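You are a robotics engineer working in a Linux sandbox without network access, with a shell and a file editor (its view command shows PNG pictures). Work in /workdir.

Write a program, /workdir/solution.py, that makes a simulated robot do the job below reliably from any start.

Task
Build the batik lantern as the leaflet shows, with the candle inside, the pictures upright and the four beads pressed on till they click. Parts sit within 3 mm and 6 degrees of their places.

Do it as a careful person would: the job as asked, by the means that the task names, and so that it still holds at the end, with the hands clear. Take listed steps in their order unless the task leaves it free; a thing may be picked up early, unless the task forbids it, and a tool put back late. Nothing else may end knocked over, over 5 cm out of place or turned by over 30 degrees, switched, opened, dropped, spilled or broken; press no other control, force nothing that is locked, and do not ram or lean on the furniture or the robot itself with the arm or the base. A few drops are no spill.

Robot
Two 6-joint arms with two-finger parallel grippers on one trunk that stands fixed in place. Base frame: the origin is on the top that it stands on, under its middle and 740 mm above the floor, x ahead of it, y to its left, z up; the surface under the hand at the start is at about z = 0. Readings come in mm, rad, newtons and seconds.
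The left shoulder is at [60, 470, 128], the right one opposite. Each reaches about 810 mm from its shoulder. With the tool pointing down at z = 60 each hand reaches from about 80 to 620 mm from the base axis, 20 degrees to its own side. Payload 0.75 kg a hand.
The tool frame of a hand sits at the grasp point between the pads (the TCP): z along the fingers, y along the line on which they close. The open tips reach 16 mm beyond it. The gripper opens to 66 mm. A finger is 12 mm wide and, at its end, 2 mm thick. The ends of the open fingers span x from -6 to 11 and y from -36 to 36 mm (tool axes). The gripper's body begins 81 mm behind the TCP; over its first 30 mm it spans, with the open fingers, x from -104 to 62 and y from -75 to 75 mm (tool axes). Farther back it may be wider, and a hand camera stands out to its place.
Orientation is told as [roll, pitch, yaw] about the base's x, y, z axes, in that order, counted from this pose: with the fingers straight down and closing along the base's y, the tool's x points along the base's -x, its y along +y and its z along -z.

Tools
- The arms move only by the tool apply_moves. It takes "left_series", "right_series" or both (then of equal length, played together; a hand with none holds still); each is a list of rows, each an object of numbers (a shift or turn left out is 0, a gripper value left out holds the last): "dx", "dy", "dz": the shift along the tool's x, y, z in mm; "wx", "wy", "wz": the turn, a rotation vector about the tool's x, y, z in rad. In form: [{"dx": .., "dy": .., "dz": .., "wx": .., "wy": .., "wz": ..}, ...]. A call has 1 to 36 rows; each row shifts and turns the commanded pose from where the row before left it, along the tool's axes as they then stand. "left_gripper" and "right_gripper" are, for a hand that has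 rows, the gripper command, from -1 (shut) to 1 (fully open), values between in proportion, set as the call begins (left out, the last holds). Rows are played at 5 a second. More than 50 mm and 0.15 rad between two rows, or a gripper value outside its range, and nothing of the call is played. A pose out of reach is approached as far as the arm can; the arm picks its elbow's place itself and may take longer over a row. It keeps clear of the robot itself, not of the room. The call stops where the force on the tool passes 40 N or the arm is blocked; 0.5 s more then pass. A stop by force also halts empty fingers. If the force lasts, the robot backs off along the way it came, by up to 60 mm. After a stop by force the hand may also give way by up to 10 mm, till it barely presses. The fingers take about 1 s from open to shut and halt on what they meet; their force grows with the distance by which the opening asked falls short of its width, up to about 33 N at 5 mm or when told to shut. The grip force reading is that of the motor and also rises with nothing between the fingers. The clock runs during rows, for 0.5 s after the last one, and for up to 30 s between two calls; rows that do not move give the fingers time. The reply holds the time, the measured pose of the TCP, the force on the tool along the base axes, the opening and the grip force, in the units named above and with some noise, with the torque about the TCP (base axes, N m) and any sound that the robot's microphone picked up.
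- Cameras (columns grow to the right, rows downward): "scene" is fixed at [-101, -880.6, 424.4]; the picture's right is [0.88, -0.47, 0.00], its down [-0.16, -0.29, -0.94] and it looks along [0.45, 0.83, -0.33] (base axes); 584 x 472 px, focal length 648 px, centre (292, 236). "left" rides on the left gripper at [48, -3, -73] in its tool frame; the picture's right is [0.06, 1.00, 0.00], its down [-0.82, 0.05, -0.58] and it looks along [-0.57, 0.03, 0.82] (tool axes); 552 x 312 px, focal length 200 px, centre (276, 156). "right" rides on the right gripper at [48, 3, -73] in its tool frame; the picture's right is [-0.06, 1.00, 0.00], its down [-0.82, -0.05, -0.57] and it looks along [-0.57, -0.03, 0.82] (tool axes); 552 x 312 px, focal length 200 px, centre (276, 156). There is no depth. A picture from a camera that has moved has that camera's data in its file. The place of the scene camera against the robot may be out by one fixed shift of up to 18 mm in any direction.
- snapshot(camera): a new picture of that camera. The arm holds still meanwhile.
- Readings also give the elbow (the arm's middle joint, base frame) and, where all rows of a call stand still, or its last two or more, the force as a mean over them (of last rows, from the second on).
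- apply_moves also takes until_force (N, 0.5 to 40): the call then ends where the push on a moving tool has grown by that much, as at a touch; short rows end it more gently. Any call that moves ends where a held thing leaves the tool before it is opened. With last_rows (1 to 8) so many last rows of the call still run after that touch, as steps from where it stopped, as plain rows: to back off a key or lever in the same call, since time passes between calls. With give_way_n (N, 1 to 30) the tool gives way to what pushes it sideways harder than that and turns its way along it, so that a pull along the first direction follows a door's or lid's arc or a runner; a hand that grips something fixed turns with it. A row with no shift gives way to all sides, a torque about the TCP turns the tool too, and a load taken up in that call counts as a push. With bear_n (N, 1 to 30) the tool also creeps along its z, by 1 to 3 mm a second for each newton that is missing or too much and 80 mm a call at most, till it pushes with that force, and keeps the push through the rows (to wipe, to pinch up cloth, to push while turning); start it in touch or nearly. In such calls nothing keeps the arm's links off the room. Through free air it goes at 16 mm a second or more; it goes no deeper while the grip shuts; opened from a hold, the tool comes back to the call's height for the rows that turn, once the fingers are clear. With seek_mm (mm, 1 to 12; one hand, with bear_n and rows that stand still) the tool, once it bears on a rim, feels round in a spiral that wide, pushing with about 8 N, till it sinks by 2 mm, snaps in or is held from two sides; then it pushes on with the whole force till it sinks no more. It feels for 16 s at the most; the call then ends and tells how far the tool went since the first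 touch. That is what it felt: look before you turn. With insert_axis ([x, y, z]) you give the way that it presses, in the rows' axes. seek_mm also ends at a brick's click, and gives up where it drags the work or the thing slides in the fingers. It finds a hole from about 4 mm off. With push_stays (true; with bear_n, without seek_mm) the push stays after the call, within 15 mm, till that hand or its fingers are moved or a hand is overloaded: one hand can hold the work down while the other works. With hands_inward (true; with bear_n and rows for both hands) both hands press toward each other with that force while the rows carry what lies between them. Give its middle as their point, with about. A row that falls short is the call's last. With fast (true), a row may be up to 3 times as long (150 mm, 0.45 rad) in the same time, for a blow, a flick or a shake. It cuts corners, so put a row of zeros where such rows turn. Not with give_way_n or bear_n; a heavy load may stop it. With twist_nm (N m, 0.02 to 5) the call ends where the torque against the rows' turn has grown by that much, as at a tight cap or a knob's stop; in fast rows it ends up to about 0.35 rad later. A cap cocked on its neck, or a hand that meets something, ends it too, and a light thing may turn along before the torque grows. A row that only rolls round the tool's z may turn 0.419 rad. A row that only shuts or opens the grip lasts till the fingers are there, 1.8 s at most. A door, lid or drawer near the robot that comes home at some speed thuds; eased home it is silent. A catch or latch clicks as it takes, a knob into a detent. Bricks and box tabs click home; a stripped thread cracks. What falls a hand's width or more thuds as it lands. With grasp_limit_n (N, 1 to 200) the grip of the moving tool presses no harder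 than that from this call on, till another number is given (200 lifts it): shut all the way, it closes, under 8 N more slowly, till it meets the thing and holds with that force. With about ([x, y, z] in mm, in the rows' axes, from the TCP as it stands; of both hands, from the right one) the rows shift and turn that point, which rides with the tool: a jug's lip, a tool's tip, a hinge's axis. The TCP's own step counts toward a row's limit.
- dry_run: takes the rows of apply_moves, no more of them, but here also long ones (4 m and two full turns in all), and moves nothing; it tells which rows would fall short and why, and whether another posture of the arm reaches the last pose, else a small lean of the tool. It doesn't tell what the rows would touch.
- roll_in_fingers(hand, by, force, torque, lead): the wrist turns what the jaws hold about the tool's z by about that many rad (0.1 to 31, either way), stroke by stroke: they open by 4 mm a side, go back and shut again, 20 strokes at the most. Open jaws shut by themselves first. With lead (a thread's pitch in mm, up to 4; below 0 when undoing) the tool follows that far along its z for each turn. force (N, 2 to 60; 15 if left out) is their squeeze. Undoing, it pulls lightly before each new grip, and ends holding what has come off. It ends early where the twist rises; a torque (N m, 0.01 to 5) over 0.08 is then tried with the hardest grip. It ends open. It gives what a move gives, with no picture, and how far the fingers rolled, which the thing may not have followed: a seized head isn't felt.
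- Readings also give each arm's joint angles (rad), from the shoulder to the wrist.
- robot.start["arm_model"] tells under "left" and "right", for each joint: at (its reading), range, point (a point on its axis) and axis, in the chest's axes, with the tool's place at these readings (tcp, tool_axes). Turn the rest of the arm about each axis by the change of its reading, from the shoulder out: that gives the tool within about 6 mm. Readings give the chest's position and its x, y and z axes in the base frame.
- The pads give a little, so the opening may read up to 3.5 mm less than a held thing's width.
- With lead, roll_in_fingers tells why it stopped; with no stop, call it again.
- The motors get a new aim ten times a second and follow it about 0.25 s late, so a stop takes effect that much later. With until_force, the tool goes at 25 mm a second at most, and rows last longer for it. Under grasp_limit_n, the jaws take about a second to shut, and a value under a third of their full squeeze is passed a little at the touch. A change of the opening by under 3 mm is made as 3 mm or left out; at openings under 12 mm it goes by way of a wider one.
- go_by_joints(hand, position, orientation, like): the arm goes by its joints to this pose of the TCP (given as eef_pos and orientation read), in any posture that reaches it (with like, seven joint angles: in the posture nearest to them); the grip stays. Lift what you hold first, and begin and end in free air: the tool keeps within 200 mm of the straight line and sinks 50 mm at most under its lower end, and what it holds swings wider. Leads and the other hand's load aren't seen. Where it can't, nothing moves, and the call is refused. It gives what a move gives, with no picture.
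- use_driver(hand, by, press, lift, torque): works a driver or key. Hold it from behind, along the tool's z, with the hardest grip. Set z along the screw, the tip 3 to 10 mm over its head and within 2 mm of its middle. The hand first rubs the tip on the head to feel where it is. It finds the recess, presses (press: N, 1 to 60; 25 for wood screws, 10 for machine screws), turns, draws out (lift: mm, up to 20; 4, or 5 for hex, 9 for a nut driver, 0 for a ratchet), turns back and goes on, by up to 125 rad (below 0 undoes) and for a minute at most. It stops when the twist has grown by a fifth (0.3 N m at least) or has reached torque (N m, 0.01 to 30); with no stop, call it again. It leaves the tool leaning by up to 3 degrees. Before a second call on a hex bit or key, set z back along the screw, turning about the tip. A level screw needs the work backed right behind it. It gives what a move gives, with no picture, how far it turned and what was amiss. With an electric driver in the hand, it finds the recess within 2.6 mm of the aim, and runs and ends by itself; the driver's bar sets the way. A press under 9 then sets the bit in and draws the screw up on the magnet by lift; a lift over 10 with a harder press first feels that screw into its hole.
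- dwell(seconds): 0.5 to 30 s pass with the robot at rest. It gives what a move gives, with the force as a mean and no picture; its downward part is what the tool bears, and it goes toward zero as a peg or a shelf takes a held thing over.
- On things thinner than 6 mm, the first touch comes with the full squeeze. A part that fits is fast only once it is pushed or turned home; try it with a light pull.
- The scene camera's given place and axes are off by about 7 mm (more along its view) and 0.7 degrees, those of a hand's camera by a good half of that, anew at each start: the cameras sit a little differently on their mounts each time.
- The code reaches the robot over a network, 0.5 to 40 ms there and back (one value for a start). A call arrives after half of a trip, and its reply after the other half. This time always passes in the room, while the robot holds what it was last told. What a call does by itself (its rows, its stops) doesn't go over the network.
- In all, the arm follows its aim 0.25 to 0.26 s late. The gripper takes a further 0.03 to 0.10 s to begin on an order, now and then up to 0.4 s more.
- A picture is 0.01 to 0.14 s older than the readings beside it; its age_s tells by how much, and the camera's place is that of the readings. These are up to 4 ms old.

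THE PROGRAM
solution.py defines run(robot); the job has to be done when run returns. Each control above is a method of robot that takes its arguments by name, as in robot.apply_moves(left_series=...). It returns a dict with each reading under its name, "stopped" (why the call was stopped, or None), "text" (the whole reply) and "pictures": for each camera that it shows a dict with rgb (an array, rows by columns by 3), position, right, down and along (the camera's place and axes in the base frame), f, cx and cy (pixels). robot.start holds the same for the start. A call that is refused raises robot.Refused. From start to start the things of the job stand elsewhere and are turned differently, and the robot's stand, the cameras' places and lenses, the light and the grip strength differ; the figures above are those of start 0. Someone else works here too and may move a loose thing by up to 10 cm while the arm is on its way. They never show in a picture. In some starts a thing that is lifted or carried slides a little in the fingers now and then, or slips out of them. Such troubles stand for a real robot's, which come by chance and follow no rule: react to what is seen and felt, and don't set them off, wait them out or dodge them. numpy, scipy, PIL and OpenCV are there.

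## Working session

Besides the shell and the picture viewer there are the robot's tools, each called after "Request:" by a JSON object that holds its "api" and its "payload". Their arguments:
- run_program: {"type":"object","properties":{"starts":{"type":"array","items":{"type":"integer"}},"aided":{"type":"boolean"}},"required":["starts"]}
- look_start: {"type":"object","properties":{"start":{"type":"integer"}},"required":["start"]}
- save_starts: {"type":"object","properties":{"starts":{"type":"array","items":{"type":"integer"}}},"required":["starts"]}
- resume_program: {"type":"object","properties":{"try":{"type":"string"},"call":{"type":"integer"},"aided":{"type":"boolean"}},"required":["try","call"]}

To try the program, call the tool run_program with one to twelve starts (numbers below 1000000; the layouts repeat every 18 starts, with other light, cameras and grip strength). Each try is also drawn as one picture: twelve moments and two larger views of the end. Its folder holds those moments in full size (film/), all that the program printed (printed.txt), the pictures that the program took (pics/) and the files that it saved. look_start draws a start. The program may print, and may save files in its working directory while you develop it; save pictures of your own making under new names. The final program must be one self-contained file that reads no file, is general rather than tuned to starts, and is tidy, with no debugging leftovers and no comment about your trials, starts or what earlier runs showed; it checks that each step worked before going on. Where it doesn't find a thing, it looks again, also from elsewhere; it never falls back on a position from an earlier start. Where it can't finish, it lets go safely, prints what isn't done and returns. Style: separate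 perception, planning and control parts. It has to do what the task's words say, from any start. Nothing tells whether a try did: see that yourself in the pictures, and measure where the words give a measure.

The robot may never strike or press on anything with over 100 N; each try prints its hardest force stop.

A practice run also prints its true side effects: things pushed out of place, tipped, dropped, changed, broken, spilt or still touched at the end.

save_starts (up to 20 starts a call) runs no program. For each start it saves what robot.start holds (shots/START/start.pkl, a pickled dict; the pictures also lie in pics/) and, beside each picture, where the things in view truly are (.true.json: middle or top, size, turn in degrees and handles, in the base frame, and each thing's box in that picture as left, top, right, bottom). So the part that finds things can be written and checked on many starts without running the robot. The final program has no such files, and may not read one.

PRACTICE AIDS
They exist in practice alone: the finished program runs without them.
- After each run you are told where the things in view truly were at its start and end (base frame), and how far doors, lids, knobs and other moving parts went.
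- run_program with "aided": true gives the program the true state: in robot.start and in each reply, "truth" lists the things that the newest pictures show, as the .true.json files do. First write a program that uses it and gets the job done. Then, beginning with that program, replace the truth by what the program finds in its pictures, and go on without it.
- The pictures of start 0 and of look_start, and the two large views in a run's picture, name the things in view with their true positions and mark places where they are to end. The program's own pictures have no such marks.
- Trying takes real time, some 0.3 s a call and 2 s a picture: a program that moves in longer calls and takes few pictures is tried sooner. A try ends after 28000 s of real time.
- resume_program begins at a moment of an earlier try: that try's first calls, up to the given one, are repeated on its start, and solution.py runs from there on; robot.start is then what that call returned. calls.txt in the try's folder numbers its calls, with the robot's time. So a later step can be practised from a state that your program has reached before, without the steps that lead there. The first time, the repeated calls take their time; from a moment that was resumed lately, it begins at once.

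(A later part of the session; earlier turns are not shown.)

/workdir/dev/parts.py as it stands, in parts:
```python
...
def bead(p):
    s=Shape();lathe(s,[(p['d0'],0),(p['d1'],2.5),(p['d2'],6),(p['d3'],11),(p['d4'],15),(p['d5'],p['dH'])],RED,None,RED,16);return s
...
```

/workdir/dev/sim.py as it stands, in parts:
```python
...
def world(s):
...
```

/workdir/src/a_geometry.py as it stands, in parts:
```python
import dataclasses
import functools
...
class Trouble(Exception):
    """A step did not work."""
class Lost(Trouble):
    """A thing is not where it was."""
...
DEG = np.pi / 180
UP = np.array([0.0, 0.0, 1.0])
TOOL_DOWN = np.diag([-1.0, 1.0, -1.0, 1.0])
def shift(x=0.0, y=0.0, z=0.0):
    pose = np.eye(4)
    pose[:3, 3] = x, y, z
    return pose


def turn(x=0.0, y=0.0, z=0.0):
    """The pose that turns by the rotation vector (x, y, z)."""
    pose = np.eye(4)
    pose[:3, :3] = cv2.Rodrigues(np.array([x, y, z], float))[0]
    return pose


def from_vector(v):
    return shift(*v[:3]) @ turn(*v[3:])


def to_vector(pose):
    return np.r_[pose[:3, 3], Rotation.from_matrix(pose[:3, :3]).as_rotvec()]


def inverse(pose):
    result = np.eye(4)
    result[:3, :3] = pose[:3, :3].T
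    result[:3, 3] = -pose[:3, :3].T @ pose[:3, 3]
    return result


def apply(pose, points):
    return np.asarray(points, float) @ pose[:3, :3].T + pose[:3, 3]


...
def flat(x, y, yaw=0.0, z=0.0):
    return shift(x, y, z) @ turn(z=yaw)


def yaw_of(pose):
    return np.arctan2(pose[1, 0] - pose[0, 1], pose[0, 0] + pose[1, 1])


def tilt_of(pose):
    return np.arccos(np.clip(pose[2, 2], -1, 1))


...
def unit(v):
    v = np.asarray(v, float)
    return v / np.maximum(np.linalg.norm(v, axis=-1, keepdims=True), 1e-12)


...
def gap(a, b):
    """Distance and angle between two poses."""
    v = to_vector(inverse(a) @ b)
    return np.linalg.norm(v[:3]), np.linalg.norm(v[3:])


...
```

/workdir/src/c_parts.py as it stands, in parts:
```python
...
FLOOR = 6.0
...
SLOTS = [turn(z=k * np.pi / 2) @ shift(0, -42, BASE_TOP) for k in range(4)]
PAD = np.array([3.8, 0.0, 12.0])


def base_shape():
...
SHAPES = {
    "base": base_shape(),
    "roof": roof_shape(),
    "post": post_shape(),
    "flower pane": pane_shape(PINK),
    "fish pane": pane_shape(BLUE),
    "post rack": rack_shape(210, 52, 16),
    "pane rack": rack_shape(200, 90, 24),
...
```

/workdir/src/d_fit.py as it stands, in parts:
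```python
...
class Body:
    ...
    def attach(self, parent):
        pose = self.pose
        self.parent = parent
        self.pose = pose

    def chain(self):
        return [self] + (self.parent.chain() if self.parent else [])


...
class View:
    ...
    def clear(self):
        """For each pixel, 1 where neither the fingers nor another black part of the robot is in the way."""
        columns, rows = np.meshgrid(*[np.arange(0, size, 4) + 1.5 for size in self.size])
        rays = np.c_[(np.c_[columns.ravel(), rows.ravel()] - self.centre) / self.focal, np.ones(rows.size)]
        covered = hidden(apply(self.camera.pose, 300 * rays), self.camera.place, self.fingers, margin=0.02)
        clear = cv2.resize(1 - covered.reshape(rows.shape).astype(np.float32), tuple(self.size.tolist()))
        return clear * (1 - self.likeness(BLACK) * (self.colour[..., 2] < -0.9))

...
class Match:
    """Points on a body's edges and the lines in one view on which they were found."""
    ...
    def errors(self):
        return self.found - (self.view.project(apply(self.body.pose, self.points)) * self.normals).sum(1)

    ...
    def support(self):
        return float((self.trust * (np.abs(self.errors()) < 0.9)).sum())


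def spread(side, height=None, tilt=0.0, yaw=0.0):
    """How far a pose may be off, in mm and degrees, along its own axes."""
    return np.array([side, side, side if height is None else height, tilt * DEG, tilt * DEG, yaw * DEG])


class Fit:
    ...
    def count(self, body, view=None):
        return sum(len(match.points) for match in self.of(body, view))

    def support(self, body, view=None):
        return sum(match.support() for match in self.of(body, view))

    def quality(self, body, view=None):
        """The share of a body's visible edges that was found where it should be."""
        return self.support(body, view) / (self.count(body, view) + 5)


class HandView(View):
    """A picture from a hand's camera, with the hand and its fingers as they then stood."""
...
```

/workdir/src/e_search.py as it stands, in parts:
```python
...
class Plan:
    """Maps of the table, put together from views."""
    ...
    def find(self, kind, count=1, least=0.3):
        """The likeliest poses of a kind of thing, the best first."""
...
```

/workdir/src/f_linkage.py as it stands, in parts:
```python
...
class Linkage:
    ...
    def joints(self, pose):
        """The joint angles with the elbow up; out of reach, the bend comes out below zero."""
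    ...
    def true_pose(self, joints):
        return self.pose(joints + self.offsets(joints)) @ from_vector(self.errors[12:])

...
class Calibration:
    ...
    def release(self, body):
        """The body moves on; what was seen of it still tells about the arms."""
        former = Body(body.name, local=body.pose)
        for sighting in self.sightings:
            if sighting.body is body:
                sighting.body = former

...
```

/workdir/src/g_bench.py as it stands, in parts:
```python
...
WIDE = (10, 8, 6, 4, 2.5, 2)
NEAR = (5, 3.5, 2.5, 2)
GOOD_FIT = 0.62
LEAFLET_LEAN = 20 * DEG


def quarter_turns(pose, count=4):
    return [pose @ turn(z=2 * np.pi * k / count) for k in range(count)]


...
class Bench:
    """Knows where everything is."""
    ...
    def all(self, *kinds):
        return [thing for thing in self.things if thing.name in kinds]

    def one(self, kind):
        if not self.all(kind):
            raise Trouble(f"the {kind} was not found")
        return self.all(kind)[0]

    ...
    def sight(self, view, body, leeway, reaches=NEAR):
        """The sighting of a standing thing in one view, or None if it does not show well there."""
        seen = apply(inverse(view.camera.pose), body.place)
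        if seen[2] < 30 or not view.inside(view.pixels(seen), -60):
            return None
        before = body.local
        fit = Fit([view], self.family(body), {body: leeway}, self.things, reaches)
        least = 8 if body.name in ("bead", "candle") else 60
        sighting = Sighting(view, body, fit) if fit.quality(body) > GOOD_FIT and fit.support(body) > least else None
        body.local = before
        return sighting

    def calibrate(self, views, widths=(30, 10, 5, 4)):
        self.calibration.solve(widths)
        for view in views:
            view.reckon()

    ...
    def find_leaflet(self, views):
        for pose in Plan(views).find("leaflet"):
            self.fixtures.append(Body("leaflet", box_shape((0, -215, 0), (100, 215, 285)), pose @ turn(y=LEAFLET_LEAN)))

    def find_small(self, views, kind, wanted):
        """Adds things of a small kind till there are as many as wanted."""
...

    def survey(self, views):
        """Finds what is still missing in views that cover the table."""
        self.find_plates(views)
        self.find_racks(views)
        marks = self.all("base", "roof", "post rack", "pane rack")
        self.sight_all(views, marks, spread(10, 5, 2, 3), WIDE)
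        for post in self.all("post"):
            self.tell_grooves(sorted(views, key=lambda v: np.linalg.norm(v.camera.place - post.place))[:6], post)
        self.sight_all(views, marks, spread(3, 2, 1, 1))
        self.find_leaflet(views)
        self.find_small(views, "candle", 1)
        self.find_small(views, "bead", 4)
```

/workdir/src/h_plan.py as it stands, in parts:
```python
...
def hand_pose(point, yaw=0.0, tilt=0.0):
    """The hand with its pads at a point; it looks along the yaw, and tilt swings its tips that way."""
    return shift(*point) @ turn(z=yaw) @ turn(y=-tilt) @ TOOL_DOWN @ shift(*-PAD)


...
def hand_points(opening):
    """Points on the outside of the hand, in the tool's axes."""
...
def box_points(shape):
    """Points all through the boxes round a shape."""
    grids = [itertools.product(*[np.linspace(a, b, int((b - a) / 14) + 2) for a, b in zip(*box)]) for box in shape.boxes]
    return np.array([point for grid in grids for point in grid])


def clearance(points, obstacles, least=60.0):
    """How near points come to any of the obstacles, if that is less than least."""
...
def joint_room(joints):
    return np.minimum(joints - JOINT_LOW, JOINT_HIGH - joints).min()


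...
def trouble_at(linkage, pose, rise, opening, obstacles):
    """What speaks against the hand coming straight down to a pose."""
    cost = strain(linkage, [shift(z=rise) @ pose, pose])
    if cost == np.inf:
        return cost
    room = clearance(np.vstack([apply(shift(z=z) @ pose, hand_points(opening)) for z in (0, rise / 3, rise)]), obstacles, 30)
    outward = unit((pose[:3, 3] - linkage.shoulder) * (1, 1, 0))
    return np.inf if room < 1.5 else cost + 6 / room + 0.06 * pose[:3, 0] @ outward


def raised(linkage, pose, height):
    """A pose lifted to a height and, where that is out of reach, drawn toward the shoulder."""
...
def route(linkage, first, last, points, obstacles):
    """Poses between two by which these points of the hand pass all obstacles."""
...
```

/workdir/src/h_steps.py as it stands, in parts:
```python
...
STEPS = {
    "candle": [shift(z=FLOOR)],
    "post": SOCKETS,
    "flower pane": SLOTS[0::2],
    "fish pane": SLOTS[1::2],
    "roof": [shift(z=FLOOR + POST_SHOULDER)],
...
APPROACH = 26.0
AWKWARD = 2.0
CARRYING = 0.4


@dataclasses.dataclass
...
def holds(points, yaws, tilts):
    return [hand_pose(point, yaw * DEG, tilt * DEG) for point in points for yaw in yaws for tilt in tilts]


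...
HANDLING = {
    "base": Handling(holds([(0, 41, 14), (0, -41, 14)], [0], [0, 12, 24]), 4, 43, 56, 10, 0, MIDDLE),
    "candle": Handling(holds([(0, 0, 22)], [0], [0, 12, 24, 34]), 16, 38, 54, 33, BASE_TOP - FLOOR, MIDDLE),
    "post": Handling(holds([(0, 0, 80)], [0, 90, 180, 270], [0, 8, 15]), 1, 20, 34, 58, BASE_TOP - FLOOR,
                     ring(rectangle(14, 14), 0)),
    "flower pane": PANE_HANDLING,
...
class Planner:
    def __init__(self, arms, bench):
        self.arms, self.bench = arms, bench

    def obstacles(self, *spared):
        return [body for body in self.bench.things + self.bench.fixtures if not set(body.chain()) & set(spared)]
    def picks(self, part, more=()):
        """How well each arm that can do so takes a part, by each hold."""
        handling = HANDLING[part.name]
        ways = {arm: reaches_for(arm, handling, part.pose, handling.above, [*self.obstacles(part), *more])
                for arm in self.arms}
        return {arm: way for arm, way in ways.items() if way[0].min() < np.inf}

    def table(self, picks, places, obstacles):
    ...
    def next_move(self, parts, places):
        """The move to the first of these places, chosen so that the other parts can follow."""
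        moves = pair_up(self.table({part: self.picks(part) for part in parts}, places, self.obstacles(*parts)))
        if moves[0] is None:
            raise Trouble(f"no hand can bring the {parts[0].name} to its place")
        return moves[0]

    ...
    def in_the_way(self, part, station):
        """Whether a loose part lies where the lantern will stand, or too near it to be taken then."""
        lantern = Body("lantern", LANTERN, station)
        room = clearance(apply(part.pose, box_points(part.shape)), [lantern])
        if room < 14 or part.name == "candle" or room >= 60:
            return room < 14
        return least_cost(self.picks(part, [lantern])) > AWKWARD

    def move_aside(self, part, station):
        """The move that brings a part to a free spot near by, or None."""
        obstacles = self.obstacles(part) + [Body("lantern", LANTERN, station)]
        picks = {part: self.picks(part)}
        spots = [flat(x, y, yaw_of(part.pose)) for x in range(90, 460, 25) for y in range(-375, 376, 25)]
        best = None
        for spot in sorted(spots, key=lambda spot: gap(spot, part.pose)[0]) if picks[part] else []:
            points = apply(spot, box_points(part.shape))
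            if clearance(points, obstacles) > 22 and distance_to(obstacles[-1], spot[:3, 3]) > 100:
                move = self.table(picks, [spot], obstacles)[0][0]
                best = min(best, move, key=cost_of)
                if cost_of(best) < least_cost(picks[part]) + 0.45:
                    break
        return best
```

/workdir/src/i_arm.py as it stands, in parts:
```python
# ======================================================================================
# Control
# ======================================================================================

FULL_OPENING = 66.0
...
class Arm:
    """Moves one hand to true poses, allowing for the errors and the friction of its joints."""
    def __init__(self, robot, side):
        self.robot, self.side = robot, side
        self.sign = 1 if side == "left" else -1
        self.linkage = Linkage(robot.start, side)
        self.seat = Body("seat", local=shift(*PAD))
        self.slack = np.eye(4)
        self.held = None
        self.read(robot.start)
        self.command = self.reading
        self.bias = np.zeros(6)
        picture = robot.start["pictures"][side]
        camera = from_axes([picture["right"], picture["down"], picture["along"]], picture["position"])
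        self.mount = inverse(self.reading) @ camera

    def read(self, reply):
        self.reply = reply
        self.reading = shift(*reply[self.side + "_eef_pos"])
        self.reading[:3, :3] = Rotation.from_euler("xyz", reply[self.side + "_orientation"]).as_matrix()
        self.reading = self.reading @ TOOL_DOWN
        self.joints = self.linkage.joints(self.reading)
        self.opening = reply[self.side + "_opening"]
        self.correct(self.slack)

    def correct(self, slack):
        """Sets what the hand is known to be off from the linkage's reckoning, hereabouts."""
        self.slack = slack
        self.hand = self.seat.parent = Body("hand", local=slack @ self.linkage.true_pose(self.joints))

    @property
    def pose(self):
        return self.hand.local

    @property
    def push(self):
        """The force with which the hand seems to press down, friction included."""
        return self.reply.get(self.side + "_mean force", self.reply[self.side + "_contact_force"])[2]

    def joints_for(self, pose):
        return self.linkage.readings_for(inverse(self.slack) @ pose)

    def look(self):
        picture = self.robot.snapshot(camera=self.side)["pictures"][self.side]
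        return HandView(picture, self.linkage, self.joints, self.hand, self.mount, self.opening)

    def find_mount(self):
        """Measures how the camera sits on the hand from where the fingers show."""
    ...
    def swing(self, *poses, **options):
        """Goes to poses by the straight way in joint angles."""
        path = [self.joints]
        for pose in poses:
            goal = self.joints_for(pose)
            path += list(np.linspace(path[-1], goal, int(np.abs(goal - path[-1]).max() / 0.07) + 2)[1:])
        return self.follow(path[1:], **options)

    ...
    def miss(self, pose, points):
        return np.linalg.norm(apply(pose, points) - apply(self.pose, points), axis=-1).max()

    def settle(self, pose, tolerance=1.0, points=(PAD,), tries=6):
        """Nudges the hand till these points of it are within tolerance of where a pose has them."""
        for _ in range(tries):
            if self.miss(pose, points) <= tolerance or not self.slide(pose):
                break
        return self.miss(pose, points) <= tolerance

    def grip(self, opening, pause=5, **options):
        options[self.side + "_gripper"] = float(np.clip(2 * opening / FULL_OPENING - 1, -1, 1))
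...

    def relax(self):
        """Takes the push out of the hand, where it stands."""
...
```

```bash
cd /workdir && python - <<'E'
s=open('src/h_plan.py').read()
s=s.replace('''    room = clearance(np.vstack([apply(shift(z=z) @ pose, hand_points(opening)) for z in (0, rise / 3, rise)]), obstacles, 30)
    outward = unit((pose[:3, 3] - linkage.shoulder) * (1, 1, 0))
''','''    wrist = apply(pose, (0, 0, -linkage.lengths[-1]))
    outward = unit((wrist - linkage.shoulder) * (1, 1, 0))
    forearm = [wrist - back * outward + aside * np.cross(outward, UP) for back in (60, 110, 160) for aside in (-50, 50)]
    hand = [apply(shift(z=z) @ pose, hand_points(opening)) for z in (0, rise / 3, rise)]
    room = clearance(np.vstack([*hand, *forearm]), obstacles, 30)
''')
open('src/h_plan.py','w').write(s)
s=open('src/h_steps.py').read()
s=s.replace("range(90, 460, 25)","range(150, 460, 25)")
s=s.replace('''        self.arms, self.bench = arms, bench
''','''        self.arms, self.bench = arms, bench
        self.failures = []
''')
s=s.replace('''        return {arm: way for arm, way in ways.items() if way[0].min() < np.inf}
''','''        for move in self.failures:
            if move.part is part:
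                ways[move.arm][0][[hold is move.hold for hold in handling.holds]] += FAILURE
        return {arm: way for arm, way in ways.items() if way[0].min() < np.inf}
''')
s=s.replace("CARRYING = 0.4\n","CARRYING = 0.4\nFAILURE = 0.6\n")
s+='''
    def press(self, part, height):
        """The arm and its pose for pressing with shut fingertips on a point above a part's origin."""
        ways = []
        for arm, yaw, tilt in itertools.product(self.arms, range(0, 360, 30), (0, 8)):
            pose = hand_pose(apply(part.pose, (0, 0, height)), yaw * DEG, tilt * DEG) @ shift(*PAD - FINGERTIP)
            cost = trouble_at(arm.linkage, pose, APPROACH, 36, self.obstacles(part)) + 0.05 * tilt
            ways.append((cost + 0.001 * gap(arm.pose, pose)[0] + 0.1 * gap(arm.pose, pose)[1], arm, pose))
        cost, arm, pose = min(ways, key=lambda way: way[0])
        if cost == np.inf:
            raise Trouble(f"no hand can press on the {part.name}")
        return arm, inverse(part.pose) @ pose

    def lookout(self, arm, pose):
        """A pose beside the given one, from which the camera sees past a wide thing in the fingers."""
        sides = [shift(*side * 140 * unit(pose[:3, 1] * (1, 1, 0))) @ pose for side in (1, -1)]
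        points = apply(inverse(arm.pose) @ arm.held.pose, box_points(arm.held.shape))
        obstacles = self.obstacles(arm.held)
        return min(sides, key=lambda side: trouble_at(arm.linkage, side, 0, 20, obstacles)
                   + 20 / max(clearance(apply(side, points), obstacles), 1e-3))
'''
open('src/h_steps.py','w').write(s)
s=open('src/c_parts.py').read()
s=s.replace("PAD = np.array([3.8, 0.0, 12.0])\n","PAD = np.array([3.8, 0.0, 12.0])\nFINGERTIP = np.array([3.8, 0.0, 16.0])\n")
open('src/c_parts.py','w').write(s)

s=open('src/i_arm.py').read()
s=s.replace("# Control\n","# Control, part 1: one arm\n")
s=s.replace('''        self.held = None
''','''        self.held = None
        self.sounds = []
''')
s=s.replace('''        self.reply = reply
''','''        self.reply = reply
        self.listen(reply)
''')
s=s.replace('''    def correct(self, slack):''','''    def listen(self, reply):
        if reply.get("heard"):
            self.sounds.append(str(reply["heard"]))

    def correct(self, slack):''')
s=s.replace('''        picture = self.robot.snapshot(camera=self.side)["pictures"][self.side]
        return HandView(picture, self''','''        reply = self.robot.snapshot(camera=self.side)
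        self.listen(reply)
        return HandView(reply["pictures"][self.side], self''')
s=s.replace('''    def joints_for(self''','''    @property
    def hold(self):
        """The hand's pose in the axes of what it holds."""
        return inverse(self.held.pose) @ self.pose

    def joints_for(self''')
open('src/i_arm.py','w').write(s)

s=open('src/g_bench.py').read()
a=s.index("    def survey(self")
s=s[:a]+'''    def shows(self, views, body):
        sightings = list(filter(None, [self.sight(view, body, spread(5, 2, 1, 2), WIDE) for view in views]))
        return sightings if len(sightings) >= 2 else []

    def find_again(self, views):
        """Looks for the standing things where they were, then elsewhere; small ones are found anew."""
        for body in [thing for thing in self.things if thing.parent is None]:
            self.calibration.release(body)
            before, sightings = body.local, self.shows(views, body)
            if not sightings and body.name in ROUND:
                self.things.remove(body)
            elif not sightings:
                for pose in Plan(views).find(body.name, 4, 0.15):
                    equals = quarter_turns(pose, 2 if "rack" in body.name else 4)
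                    body.local = min(equals, key=lambda equal: gap(equal, before)[1])
                    sightings = self.shows(views, body)
                    if sightings:
                        break
                else:
                    body.local = before
            self.calibration.sightings += sightings
        self.calibrate(views, (10, 4))
        self.find_small(views, "candle", 1)
        self.find_small(views, "bead", 4)

    def missing(self):
        return [kind for kind, count in COUNTS.items() if len(self.all(kind)) < count]

'''+s[a:]
s=s.replace("LEAFLET_LEAN = 20 * DEG\n",'LEAFLET_LEAN = 20 * DEG\nROUND = ("candle", "bead")\nCOUNTS = {"base": 1, "candle": 1, "post": 4, "flower pane": 2, "fish pane": 2, "roof": 1, "bead": 4}\n')
s=s.replace('least = 8 if body.name in ("bead", "candle") else 60','least = 8 if body.name in ROUND else 60')
s=s.replace('''        for pose in Plan(views).find("leaflet"):
''','''        self.fixtures = [body for body in self.fixtures if body.name != "leaflet"]
        for pose in Plan(views).find("leaflet"):
''')
open('src/g_bench.py','w').write(s)
E
cat > src/j_job.py <<'E'

# ======================================================================================
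# Control, part 2: looking, taking, putting and pressing
# ======================================================================================

# Places of the left hand (the right one mirrors them), with its yaw and tilt in degrees.
REST = (270, 440, 280, -90, 0)
SURVEY = [REST, (270, 300, 280, -90, 3), (250, 190, 260, -90, 12), (240, 150, 240, -80, 26), (170, 210, 280, 0, -14),
          (210, 210, 290, 0, -3), (290, 200, 290, 0, 2), (330, 190, 280, 0, 12), (310, 300, 260, 40, 10)]
SECOND_SURVEY = [(400, 420, 230, -40, 10), (400, 280, 230, -70, 14), (330, 130, 230, -60, 22), (260, 150, 230, -130, 8),
                 (190, 250, 230, -150, 0), (240, 320, 230, 70, -8)]
HAND_LEEWAY = spread(1.5, 1.5, 0.4, 0.4)
PANE_PLAY = np.array([0.4, 0.4, 0.2, 0.5 * DEG, 0.2 * DEG, 0.4 * DEG])
LOOSE = {"post": spread(0.3, 0.2, 0.5, 0.7), "flower pane": PANE_PLAY, "fish pane": PANE_PLAY,
         "candle": spread(0.3, 0.1), "roof": spread(0.8, 0.2, 0.2, 0.6), "bead": spread(0.3, 0.5, 0.3)}
SEAT_LEEWAY = np.array([3, 0.5, 3, 1 * DEG, 4 * DEG, 1.5 * DEG])
BEAD_SEAT_LEEWAY = np.array([3, 0.5, 0.1, 0, 0, 0])
SLIDES = [shift(x, 0, z) @ turn(y=pitch * DEG) for x in (0, -7, 7) for z in (0, -8, 8) for pitch in (0, -12, 12, -24, 24)]
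SEEN = 0.45
HOVER = 3.5
AIM = 0.6
TOUCH = 4.5
SEATED = 4.0
HARDEST_PRESS = 34.0
# Where to aim beside a place, along the hand's x and y, in one attempt after the other.
AIMS = [(0, 0), (0, 0), (0.8, 0), (-0.8, 0), (0, 0.7), (0, -0.7), (1.6, 0), (-1.6, 0), (0, 0)]


def mirrored(arm, x, y, z, yaw, tilt):
    return hand_pose((x, arm.sign * y, z), arm.sign * yaw * DEG, tilt * DEG)


class Worker:
    def __init__(self, robot):
        self.arms = [Arm(robot, "left"), Arm(robot, "right")]
        self.bench = Bench([arm.linkage for arm in self.arms])
        self.planner = Planner(self.arms, self.bench)
        self.seats = {}

    def travel(self, arm, goal, pause=3):
        points = hand_points(round(arm.opening))
        if arm.held:
            points = np.vstack([points, apply(inverse(arm.hold), box_points(arm.held.shape))])
        arm.correct(np.eye(4))
        vias = route(arm.linkage, arm.pose, goal, points, self.planner.obstacles(arm.held))
        arrived = arm.swing(*vias, goal, pause=pause)
        self.check_grip(arm)
        if not arrived:
            raise Trouble(f"the {arm.side} arm did not get there: {arm.reply['stopped']}")

    def park(self, *arms):
        for arm in arms:
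            if arm.miss(mirrored(arm, *REST), [PAD]) > 30:
                self.travel(arm, mirrored(arm, *REST), 1)

    def come(self, arm, goal):
        """Sends the other arm out of the way first."""
        self.park(*[other for other in self.arms if other is not arm])
        self.travel(arm, goal)

    def look_round(self, places):
        views = []
        for arm in self.arms:
            self.park(*self.arms)
            if not arm.held:
                arm.grip(FULL_OPENING, 4)
            for place in places:
                with contextlib.suppress(Trouble):
                    self.travel(arm, mirrored(arm, *place), 4)
                    arm.mount_known = arm.mount_known or arm.find_mount()
                    views.append(arm.look())
            for view in views:
                if view.linkage is arm.linkage:
                    view.camera.local = arm.mount
        self.park(*self.arms)
        return views

    def survey(self, find):
        """Looks over the table, and once more from other places if something is still missing."""
        views = []
        for places in (SURVEY, SECOND_SURVEY):
            views += self.look_round(places)
            find(views)
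            if not self.bench.missing():
                break
        for arm in self.arms:
            arm.correct(np.eye(4))

    def look_at(self, arm, body, reaches=NEAR, view=None):
        """Brings the hand and a standing thing, with all that stands with it, into line with a picture."""
        view, root = view or arm.look(), body.chain()[-1]
        family = self.bench.family(root)
        free = {view.hand: HAND_LEEWAY, root: spread(4, 0, 0, 2 * (root.name not in ROUND)),
                **{member: LOOSE[member.name] for member in family if member is not root}}
        before = {member: member.local for member in free}
        reckoned = arm.linkage.true_pose(arm.joints)
        fit = Fit([view], family, free, self.bench.things, reaches, {**self.seats, view.hand: reckoned})
        if fit.quality(root) < SEEN:
            for member, local in before.items():
                member.local = local
            raise Lost(f"the {root.name} is not where it was")
        arm.correct(view.hand.local @ inverse(reckoned))
        return fit

    def look_at_seat(self, arm):
        """Measures how the held part sits in the fingers; it may have slid."""
        view, part, before = arm.look(), arm.held, arm.seat.local
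        leeway = BEAD_SEAT_LEEWAY if part.name == "bead" else SEAT_LEEWAY
        tried = []
        for slide in SLIDES:
            arm.seat.local = before @ slide
            fit = Fit([view], [part], {arm.seat: leeway}, self.bench.things, WIDE if tried else NEAR)
            tried.append((fit.quality(part), arm.seat.local))
            if fit.quality(part) > (SEEN if part.name in ROUND else GOOD_FIT) and len(tried) == 1:
                break
        quality, arm.seat.local = max(tried, key=lambda entry: entry[0])
        return view

    def check_grip(self, arm):
        part = arm.held
        if part and abs(arm.opening + 1 - HANDLING[part.name].width) > 3:
            arm.held = None
            part.attach(None)
            raise Lost(f"the {part.name} slipped out of the fingers")

    def take(self, move):
        arm, part, hold = move.arm, move.part, move.hold
        handling = HANDLING[part.name]
        part.pose = move.pose
        self.seats.pop(part, None)
        arm.grip(handling.opening, 1)
        self.come(arm, shift(z=handling.above + APPROACH) @ part.pose @ hold)
        self.look_at(arm, part, WIDE)
        arm.settle(shift(z=handling.above + 4) @ part.pose @ hold, 2)
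        if self.look_at(arm, part).quality(part) < SEEN:
            raise Lost(f"the {part.name} is not where it was")
        arm.slide(shift(z=5) @ part.pose @ hold)
        arm.settle(part.pose @ hold, 0.9)
        beside = to_vector(inverse(arm.pose) @ part.pose @ hold) * (1, 0, 1, 0, 1, 0)
        arm.grip(0, 7)
        if abs(arm.opening + 1 - handling.width) > 3:
            raise Lost(f"the fingers did not close on the {part.name}")
        self.bench.calibration.release(part)
        arm.held, arm.seat.local = part, from_vector(beside) @ shift(*PAD)
        part.parent, part.local = arm.seat, inverse(hold @ shift(*PAD))
        arm.slide(shift(z=APPROACH + 6) @ arm.pose, step=6, pace=8, free=False)
        self.check_grip(arm)

    def align(self, arm, mark, aim, look):
        """Brings the held part to a pose that is given in the axes of a standing thing."""
        feet = HANDLING[arm.held.name].feet

        def off():
            error = np.abs(apply(inverse(mark.pose @ aim) @ arm.held.pose, feet) - feet)
            return max(error[:, :2].max(), 0.3 * error[:, 2].max())

        for _ in range(10):
            arm.slide(mark.pose @ aim @ arm.hold)
            self.check_grip(arm)
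            if look and off() < 1.5 * AIM:
                self.look_at(arm, mark)
            if off() < AIM:
                break

    def lower(self, arm, place, rim, free_push):
        """Goes straight down till the held part meets something; gives its height over the place."""
        start, depth = arm.pose, 0.0
        height = arm.held.place[2] - place[2, 3]
        while height > -6 and depth < rim + 45:
            lag = arm.pose[2, 3] + depth - start[2, 3]
            depth += 2 if lag > 1.5 else 6 if height > rim - 5 else np.clip(height - 2, 3, 14)
            arrived = arm.slide(shift(z=-depth) @ start, free=False)
            self.check_grip(arm)
            height = arm.held.place[2] - place[2, 3]
            if not arrived or arm.push > free_push + TOUCH:
                break
        return height

    def come_down(self, arm, pose):
        """Sinks through free air; gives the push that the joints' friction feigns on the way down."""
        arm.slide(pose @ arm.hold)
        return max(arm.push, 2.5)

    def let_go(self, arm, parent, local):
        part, handling = arm.held, HANDLING[arm.held.name]
        arm.relax()
        arm.grip(handling.opening)
        arm.held, part.parent, part.local = None, parent, local
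        if parent:
            self.seats[part] = local
        arm.slide(shift(z=handling.above + 20) @ arm.pose, free=False)
        if self.look_at(arm, part, WIDE).quality(part) < SEEN:
            raise Lost(f"the {part.name} did not stay where it was put")

    def set_down(self, arm, place):
        self.come(arm, shift(z=APPROACH) @ place @ arm.hold)
        self.look_at_seat(arm)
        free_push = self.come_down(arm, shift(z=8) @ place)
        if self.lower(arm, place, 5, free_push) > 2 * SEATED:
            raise Trouble(f"the {arm.held.name} met something above the table")
        self.let_go(arm, None, flat(*arm.held.place[:2], yaw_of(arm.held.pose)))

    def put_in(self, arm, mark, local, rim):
        """Puts the held part into its place on a standing thing."""
        part = arm.held
        hides_view = part.name == "roof"
        for attempt, beside in enumerate(AIMS):
            if hides_view or not attempt:
                above = shift(z=rim + APPROACH) @ mark.pose @ local @ arm.hold
                self.come(arm, self.planner.lookout(arm, above) if hides_view else above)
            self.look_at(arm, mark, WIDE, self.look_at_seat(arm))
            if hides_view:
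                arm.slide(shift(z=rim + APPROACH) @ mark.pose @ local @ arm.hold)
            aim = local @ shift(*(arm.hold[:3, :2] @ beside) * (1, 1, 0))
            free_push = self.come_down(arm, shift(z=rim + 9) @ mark.pose @ aim)
            self.align(arm, mark, shift(z=rim + HOVER) @ aim, not hides_view)
            height = self.lower(arm, mark.pose @ local, rim, free_push)
            if height < SEATED + 1.5 * (part.name == "bead"):
                return self.let_go(arm, mark, local)
            lift = rim + 18 - height
            if part.name == "bead":
                arm.seat.pose = shift(z=np.clip(rim - height, -4, 4)) @ arm.seat.pose
            arm.slide(shift(z=lift) @ arm.pose, step=8, free=False)
            self.check_grip(arm)
        raise Trouble(f"the {part.name} did not go into its place")

    def press(self, bead):
        """Presses on a bead with shut fingertips; tells whether it clicked."""
        arm, hold = self.planner.press(bead, 18)
        arm.grip(HANDLING["bead"].opening, 1)
        self.come(arm, shift(z=16) @ bead.pose @ hold)
        if self.look_at(arm, bead, WIDE).quality(bead) < SEEN:
            raise Lost("the bead is not on its pin")
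        arm.grip(0, 1)
        arm.settle(shift(z=5) @ bead.pose @ hold, 0.8, [FINGERTIP])
        start, depth = arm.pose, 4
        arm.sounds.clear()
        while not clicked(arm) and arm.push < HARDEST_PRESS and depth < 60 and arm.pose[2, 3] > start[2, 3] - 14:
            depth += 3
            if not arm.slide(shift(z=-depth) @ start, free=False):
                break
        arm.relax()
        arm.slide(shift(z=APPROACH) @ arm.pose, free=False)
        return clicked(arm)


def clicked(arm):
    return any("snap" in sound or "click" in sound for sound in arm.sounds)
E
cat > src/k_run.py <<'E'

# ======================================================================================
# The job
# ======================================================================================

ATTEMPTS = 4


class Job:
    def __init__(self, robot):
        self.worker = Worker(robot)
        self.arms, self.bench, self.planner = self.worker.arms, self.worker.bench, self.worker.planner
        self.move = None
        self.home = None
        self.built = []
        self.clicked = []

    def persist(self, step, *arguments):
        """Tries a step till it works, putting things in order after each failure."""
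        for attempt in range(ATTEMPTS):
            self.move = None
            try:
                return step(*arguments)
            except Trouble as trouble:
                print(f"Trouble: {trouble}.")
                if attempt == ATTEMPTS - 1:
                    raise
                self.recover(isinstance(trouble, Lost))

    def recover(self, lost):
        if self.move and not lost:
            self.planner.failures.append(self.move)
        self.free_hands(lost)

    def free_hands(self, search=False):
        """Lifts empty hands clear, and puts held parts back where they came from."""
        for arm in self.arms:
            if not arm.held and arm.pose[2, 3] < 220:
                arm.relax()
                if self.move and arm is self.move.arm:
                    arm.grip(max(arm.opening, HANDLING[self.move.part.name].opening))
                arm.slide(raised(arm.linkage, arm.pose, min(arm.pose[2, 3] + 70, 220)), free=False)
        if search:
            self.worker.survey(self.bench.find_again)
        for arm in self.arms:
            if arm.held:
                rack, local = self.home
                if rack:
                    self.worker.put_in(arm, rack, local, rack.shape.boxes.max((0, 1))[2] - FLOOR)
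                else:
                    self.worker.set_down(arm, local)

    def take(self, move):
        self.move = move
        rack = move.part.parent
        self.home = rack, move.pose if rack is None else inverse(rack.pose) @ move.pose
        self.worker.take(move)

    def make_room(self, station):
        for part in self.bench.all("roof", "candle", "bead"):
            move = self.planner.in_the_way(part, station) and self.planner.move_aside(part, station)
            if move:
                self.take(move)
                self.worker.set_down(move.arm, move.place)

    def place_base(self):
        """Brings the base to where both hands reach it, its first two sockets the farthest from the posts."""
        station, base = self.planner.station(), self.bench.one("base")
        self.make_room(station)
        if gap(station, base.pose)[0] > 0:
            if clearance(apply(station, box_points(base.shape)), self.planner.obstacles(base)) < 4:
                raise Trouble("the place for the base is not free")
            self.take(self.planner.next_move([base], [station]))
            self.worker.set_down(self.move.arm, self.move.place)
        self.bench.calibration.release(base)
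        posts = self.bench.one("post rack").place
        base.local = max(quarter_turns(base.local), key=lambda pose: np.linalg.norm((pose @ SLOTS[0])[:3, 3] - posts))

    def add_part(self, kind, places):
        """Brings a part to the first of these places."""
        base = self.bench.one("base")
        parts = [part for part in self.bench.all(kind) if part not in self.built]
        if not parts:
            raise Lost(f"no {kind} was found")
        move = self.planner.next_move(parts, [base.pose @ place for place in places[:len(parts)]])
        local = inverse(base.pose) @ move.place
        self.take(move)
        self.worker.put_in(move.arm, base, local, HANDLING[kind].rim)
        self.built.append(move.part)
        if clicked(move.arm):
            self.clicked.append(move.part)
        move.arm.sounds.clear()

    def click_home(self, bead):
        if bead not in self.clicked and not self.worker.press(bead):
            raise Trouble("the bead did not click")
        self.clicked.append(bead)

    def build(self):
        for arm in self.arms:
            arm.slide(raised(arm.linkage, arm.pose, 280))
        self.worker.survey(self.bench.survey)
        self.persist(self.place_base)
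        for kind, places in STEPS.items():
            for k in range(len(places)):
                self.persist(self.add_part, kind, places[k:])
                if kind == "bead":
                    self.persist(self.click_home, self.built[-1])

    def not_done(self):
        counts = {kind: len(places) - sum(part.name == kind for part in self.built) for kind, places in STEPS.items()}
        lines = [f"{count} x {kind} not in place" for kind, count in counts.items() if count]
        return lines + ["a bead did not click" for part in self.built if part.name == "bead" and part not in self.clicked]


def run(robot):
    job = Job(robot)
    try:
        job.build()
    except (Trouble, robot.Refused) as trouble:
        print(f"Stopped: {trouble}.")
    for step in (job.free_hands, lambda: job.worker.park(*job.arms)):
        with contextlib.suppress(Trouble, robot.Refused):
            step()
    print("Not done: " + "; ".join(job.not_done()) if job.not_done() else "The lantern is built.")
E
sed -i 's/^import dataclasses/import contextlib\nimport dataclasses/' src/a_geometry.py
python - <<'E'
s=open('/workdir/src/i_arm.py').read()
s=s.replace("        self.mount = inverse(self.reading) @ camera\n","        self.mount = inverse(self.reading) @ camera\n        self.mount_known = False\n")
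open('/workdir/src/i_arm.py','w').write(s)
E
cat > dev/harness.py <<'E'
"""dev-only: runs the real program with tracing"""
import pickle,time,sys,traceback,copy,os
import load
from load import *
class Rec:
    def __init__(s,robot):s._r=robot;s.start=robot.start;s.items=[('start',{},robot.start)];s.Refused=robot.Refused;s.n=0;s.truth=robot.start.get('truth',[])
    def __getattr__(s,name):
        if name.startswith('_'):raise AttributeError(name)
        def f(**k):
            r=getattr(s._r,name)(**k);s.n+=1;q=dict(r)
            q['pictures']={c:{**p,'rgb':cv2.imencode('.png',p['rgb'])[1]} for c,p in r.get('pictures',{}).items()};s.items.append((name,k,q))
            if name=='snapshot':s.truth=r.get('truth',[])
            if r.get('heard'):log('HEARD',r['heard'])
            if r.get('stopped'):log('STOPPED',r['stopped'][:150])
            if 'out of reach' in r.get('text',''):log('OUT OF REACH')
            return r
        return f
R=None;F=None;STATES={};JOB=None
def log(*a):print(R.n,*a,file=F,flush=True)
def V(T,d=1):
    v=to_vector(T);return np.r_[v[:3],v[3:]/DEG].round(d).tolist()
NM={'base':'lantern base','roof':'lantern roof','post':'grooved post','bead':'corner bead','candle':'battery candle'}
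def true(b):
    c=apply(b.pose,(0,0,b.shape.boxes[:,1,2].max()/2));T=[t for t in R.truth if t['name']==NM.get(b.name,b.name)]
    if not T:return ''
    t=min(T,key=lambda t:np.linalg.norm(c-t['centre']));return 'err%s tilt%s'%((c-t['centre']).round().astype(int).tolist(),t['tilt'])
class Pk(pickle.Pickler):
    def persistent_id(s,o):
        if isinstance(o,Rec):return 'robot'
        if isinstance(o,Calibration):return 'cal'
        if isinstance(o,dict) and 'text' in o and 'stopped' in o:return 'reply'
        if isinstance(o,Shape):
            for k,v in SHAPES.items():
                if o is v:return k
def wrap_(cls,name,before=None,after=None):
    f=getattr(cls,name)
    def g(self,*a,**k):
        c=before(self,*a,**k) if before else None
        r=f(self,*a,**k)
        if after:after(self,r,c,*a,**k)
        return r
    setattr(cls,name,g)
import io
def state(self,r,c):
    b=io.BytesIO();Pk(b).dump((JOB.arms,JOB.bench,JOB.worker.seats));STATES[R.n]=b.getvalue()
wrap_(Arm,'look',after=state)
def ini(self,r,c,robot):
    global JOB;JOB=self
wrap_(Job,'__init__',after=ini)
wrap_(Worker,'survey',after=lambda s,r,c,f:log('SURVEY missing',s.bench.missing(),[k.name for k in s.bench.fixtures][5:],[(b.name,V(b.pose,0)[:2],true(b)) for b in s.bench.things if b.parent is None],[(a.mount_known,(a.linkage.errors[:6]/DEG).round(1).tolist()) for a in s.arms]))
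wrap_(Planner,'station',after=lambda s,r,c:log('STATION',V(r,0)))
wrap_(Worker,'take',lambda s,m:log('TAKE',m.part.name,m.arm.side,'cost %.1f'%m.cost,'tilt %.0f'%(tilt_of(m.hold@TOOL_DOWN)/DEG),V(m.pose,0)[:2],'->',V(m.place,0)[:2]),lambda s,r,c,m:log('  taken',V(m.arm.seat.local),m.arm.opening))
wrap_(Worker,'look_at',lambda s,a,b,*x:inverse(a.pose)@b.pose,lambda s,f,c,a,b,*x:log('    look',b.name,'q %.2f %.2f n %d'%(f.quality(b),f.quality(b.chain()[-1]),f.count(b.chain()[-1])),'moved',V(inverse(c)@inverse(a.pose)@b.pose),true(b)))
def seat_after(s,v,c,a):
    m=Match(v,a.held,[*s.bench.things,*v.fingers],2);log('    seat',V(a.seat.local),'q %.2f n %d'%(m.support()/(len(m.points)+5),len(m.points)),true(a.held))
wrap_(Worker,'look_at_seat',after=seat_after)
wrap_(Worker,'align',lambda *a:R.n,lambda s,r,c,a,m,aim,l:log('   aligned',R.n-c,V(inverse(m.pose@aim)@a.held.pose)))
def low_b(s,a,place,rim,fp):
    s.tr=[];f=a.slide
    def g(*x,**k):
        r=f(*x,**k);s.tr.append((*V(inverse(place)@a.held.pose)[:3],round(a.push,1))) if a.held else 0;return r
    a.slide=g
def low_a(s,r,c,a,place,rim,fp):
    del a.slide;log('   LOWER',a.held.name,'h %.1f'%r,'free %.1f'%fp,s.tr)
_lower=Worker.lower
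def lower(s,a,*x):
    low_b(s,a,*x)
    try:r=_lower(s,a,*x)
    except Exception:
        del a.slide;raise
    low_a(s,r,0,a,*x);return r
Worker.lower=lower
wrap_(Worker,'press',lambda s,b:R.n,lambda s,r,c,b:log('  PRESS',r,[(x[2].get('left_mean force',[0]*3)[2],x[2].get('right_mean force',[0]*3)[2]) for x in R.items[c+1:] if x[0]!='snapshot'][-12:]))
def tr(s,lost):log('TROUBLE',traceback.format_exc().strip().split('\n')[-1])
wrap_(Job,'recover',tr)
def go(robot):
    global R,F;R=Rec(robot);F=open('trace.txt','w');t=time.time()
    try:load.run(R)
    except BaseException:log(traceback.format_exc());raise
    finally:
        log('END',JOB.not_done(),'cpu %d wall %d'%(time.process_time(),time.time()-t));pickle.dump(R.items,open('log.pkl','wb'));pickle.dump(STATES,open('states.pkl','wb'))
E
cat > solution.py <<'E'
import sys
sys.path.insert(0,'/workdir/dev')
from harness import go as run
E
cat > dev/t21.py <<'E'
from sim import *
arms,B=world(1);P=Planner(arms,B);a=arms[0];L=mirrored(a,*REST)
for p in SURVEY+SECOND_SURVEY:
    T=mirrored(a,*p)
    try:r=len(route(a.linkage,L,T,hand_points(66),B.fixtures))
    except Trouble:r='X'
    print(p,round(joint_room(a.linkage.joints(T)),2),r,round(clearance(apply(T,hand_points(66)),B.fixtures)));L=T
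E
cd dev && python t21.py && python -c "import harness" && cp ../solution.py x_dev_solution.py
```

```text
(270, 440, 280, -90, 0) 0.32 0 60
(270, 300, 280, -90, 3) 0.38 0 60
(250, 190, 260, -90, 12) 0.6 0 60
(240, 150, 240, -80, 26) 0.96 0 60
(170, 210, 280, 0, -14) 0.25 0 60
(210, 210, 290, 0, -3) 0.29 0 60
(290, 200, 290, 0, 2) 0.32 0 60
(330, 190, 280, 0, 12) 0.48 0 60
(310, 300, 260, 40, 10) 0.46 0 60
(400, 420, 230, -40, 10) 0.67 0 60
(400, 280, 230, -70, 14) 0.69 0 60
(330, 130, 230, -60, 22) 0.93 0 60
(260, 150, 230, -130, 8) 0.54 0 60
(190, 250, 230, -150, 0) 0.51 0 60
(240, 320, 230, 70, -8) 0.53 0 60
```

Request:
{"api": "run_program", "payload": {"starts": [1,6], "aided": true}}

```text
start 1: the program ran to its end; ended at 915 s after 577 calls; force stops 0; side effects: none; picture: runs/026_start1/film.png
truly, at the start (base frame, mm): lantern base middle [208.0, -10.0, 9.0], turned -175.0 degrees; battery candle middle [411.0, 285.0, 25.0], turned -9.0 degrees; grooved post middle [317.0, 269.0, 72.0], turned -88.0 degrees; grooved post middle [319.0, 214.0, 72.0], turned 2.0 degrees; grooved post middle [322.0, 159.0, 72.0], turned -88.0 degrees; grooved post middle [324.0, 104.0, 72.0], turned -178.0 degrees; flower pane middle [302.0, -249.0, 58.0], turned -105.0 degrees; flower pane middle [328.0, -360.0, 58.0], turned -105.0 degrees; fish pane middle [276.0, -346.0, 58.0], turned -105.0 degrees; fish pane middle [354.0, -263.0, 58.0], turned -105.0 degrees; lantern roof middle [106.0, -217.0, 22.0], turned 79.0 degrees; corner bead middle [260.0, 94.0, 9.0], turned -150.0 degrees; corner bead middle [202.0, 286.0, 9.0], turned 179.0 degrees; corner bead middle [459.0, -36.0, 9.0], turned -70.0 degrees; corner bead middle [387.0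, -97.0, 9.0], turned 166.0 degrees; post rack middle [321.0, 186.0, 8.0], turned -88.0 degrees
truly, at the end (base frame, mm): lantern base middle [206.0, -52.0, 9.0], turned -178.0 degrees; grooved post middle [250.0, -93.0, 72.0], turned 92.0 degrees; grooved post middle [166.0, -96.0, 72.0], turned 2.0 degrees; grooved post middle [163.0, -12.0, 72.0], turned -88.0 degrees; grooved post middle [247.0, -9.0, 72.0], turned -178.0 degrees; flower pane middle [208.0, -94.0, 70.0], turned -178.0 degrees; lantern roof middle [206.0, -52.0, 145.0], turned 2.0 degrees; corner bead middle [247.0, -9.0, 138.0], turned 12.0 degrees; corner bead middle [163.0, -12.0, 138.0], turned 162.0 degrees; corner bead middle [249.0, -93.0, 139.0], turned 8.0 degrees; corner bead middle [166.0, -96.0, 138.0], turned -124.0 degrees; pane rack middle [315.0, -304.0, 12.0], turned -105.0 degrees; post rack middle [321.0, 186.0, 8.0], turned -87.0 degrees
Trouble: the bead is not where it was.
The lantern is built.

start 6: the program ran to its end; ended at 653 s after 358 calls; force stops 0; side effects: none; picture: runs/026_start6/film.png
truly, at the start (base frame, mm): lantern base middle [137.0, -111.0, 9.0], turned 60.0 degrees; battery candle middle [360.0, -160.0, 25.0], turned -93.0 degrees; grooved post middle [348.0, 259.0, 72.0], turned -103.0 degrees; grooved post middle [335.0, 206.0, 72.0], turned -13.0 degrees; grooved post middle [323.0, 152.0, 72.0], turned -103.0 degrees; grooved post middle [311.0, 98.0, 72.0], turned 167.0 degrees; flower pane middle [392.0, -298.0, 58.0], turned -106.0 degrees; flower pane middle [417.0, -409.0, 58.0], turned -106.0 degrees; fish pane middle [365.0, -394.0, 58.0], turned -106.0 degrees; fish pane middle [444.0, -312.0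, 58.0], turned -106.0 degrees; lantern roof middle [230.0, -292.0, 22.0], turned -173.0 degrees; corner bead middle [214.0, 64.0, 9.0], turned -38.0 degrees; corner bead middle [288.0, -83.0, 9.0], turned -143.0 degrees; corner bead middle [61.0, 262.0, 9.0], turned 35.0 degrees; corner bead middle [345.0, -111.0, 9.0], turned 71.0 degrees; post rack middle [329.0, 179.0, 8.0], turned -103.0 degrees
truly, at the end (base frame, mm): lantern base middle [197.0, -51.0, 9.0], turned 0.0 degrees; battery candle middle [197.0, -51.0, 31.0], turned -117.0 degrees; grooved post middle [348.0, 259.0, 72.0], turned -103.0 degrees; grooved post middle [335.0, 206.0, 72.0], turned -13.0 degrees; grooved post middle [323.0, 152.0, 72.0], turned -103.0 degrees; grooved post middle [311.0, 98.0, 72.0], turned 167.0 degrees; flower pane middle [392.0, -298.0, 58.0], turned -106.0 degrees; flower pane middle [417.0, -409.0, 58.0], turned -106.0 degrees; fish pane middle [365.0, -394.0, 58.0], turned -106.0 degrees; fish pane middle [444.0, -312.0, 58.0], turned -106.0 degrees; lantern roof middle [230.0, -292.0, 22.0], turned -173.0 degrees; corner bead middle [226.0, 127.0, 9.0], turned -62.0 degrees; corner bead middle [373.0, -48.0, 9.0], turned -53.0 degrees; corner bead middle [61.0, 262.0, 9.0], turned 35.0 degrees; corner bead middle [345.0, -111.0, 9.0], turned 71.0 degrees; pane rack middle [405.0, -353.0, 12.0], turned -106.0 degrees
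Trouble: the candle did not stay where it was put.
Trouble: the candle did not stay where it was put.
Trouble: the candle did not stay where it was put.
Trouble: the candle did not stay where it was put.
Stopped: the candle did not stay where it was put.
Not done: 1 x candle not in place; 4 x post not in place; 2 x flower pane not in place; 2 x fish pane not in place; 1 x roof not in place; 4 x bead not in place
```

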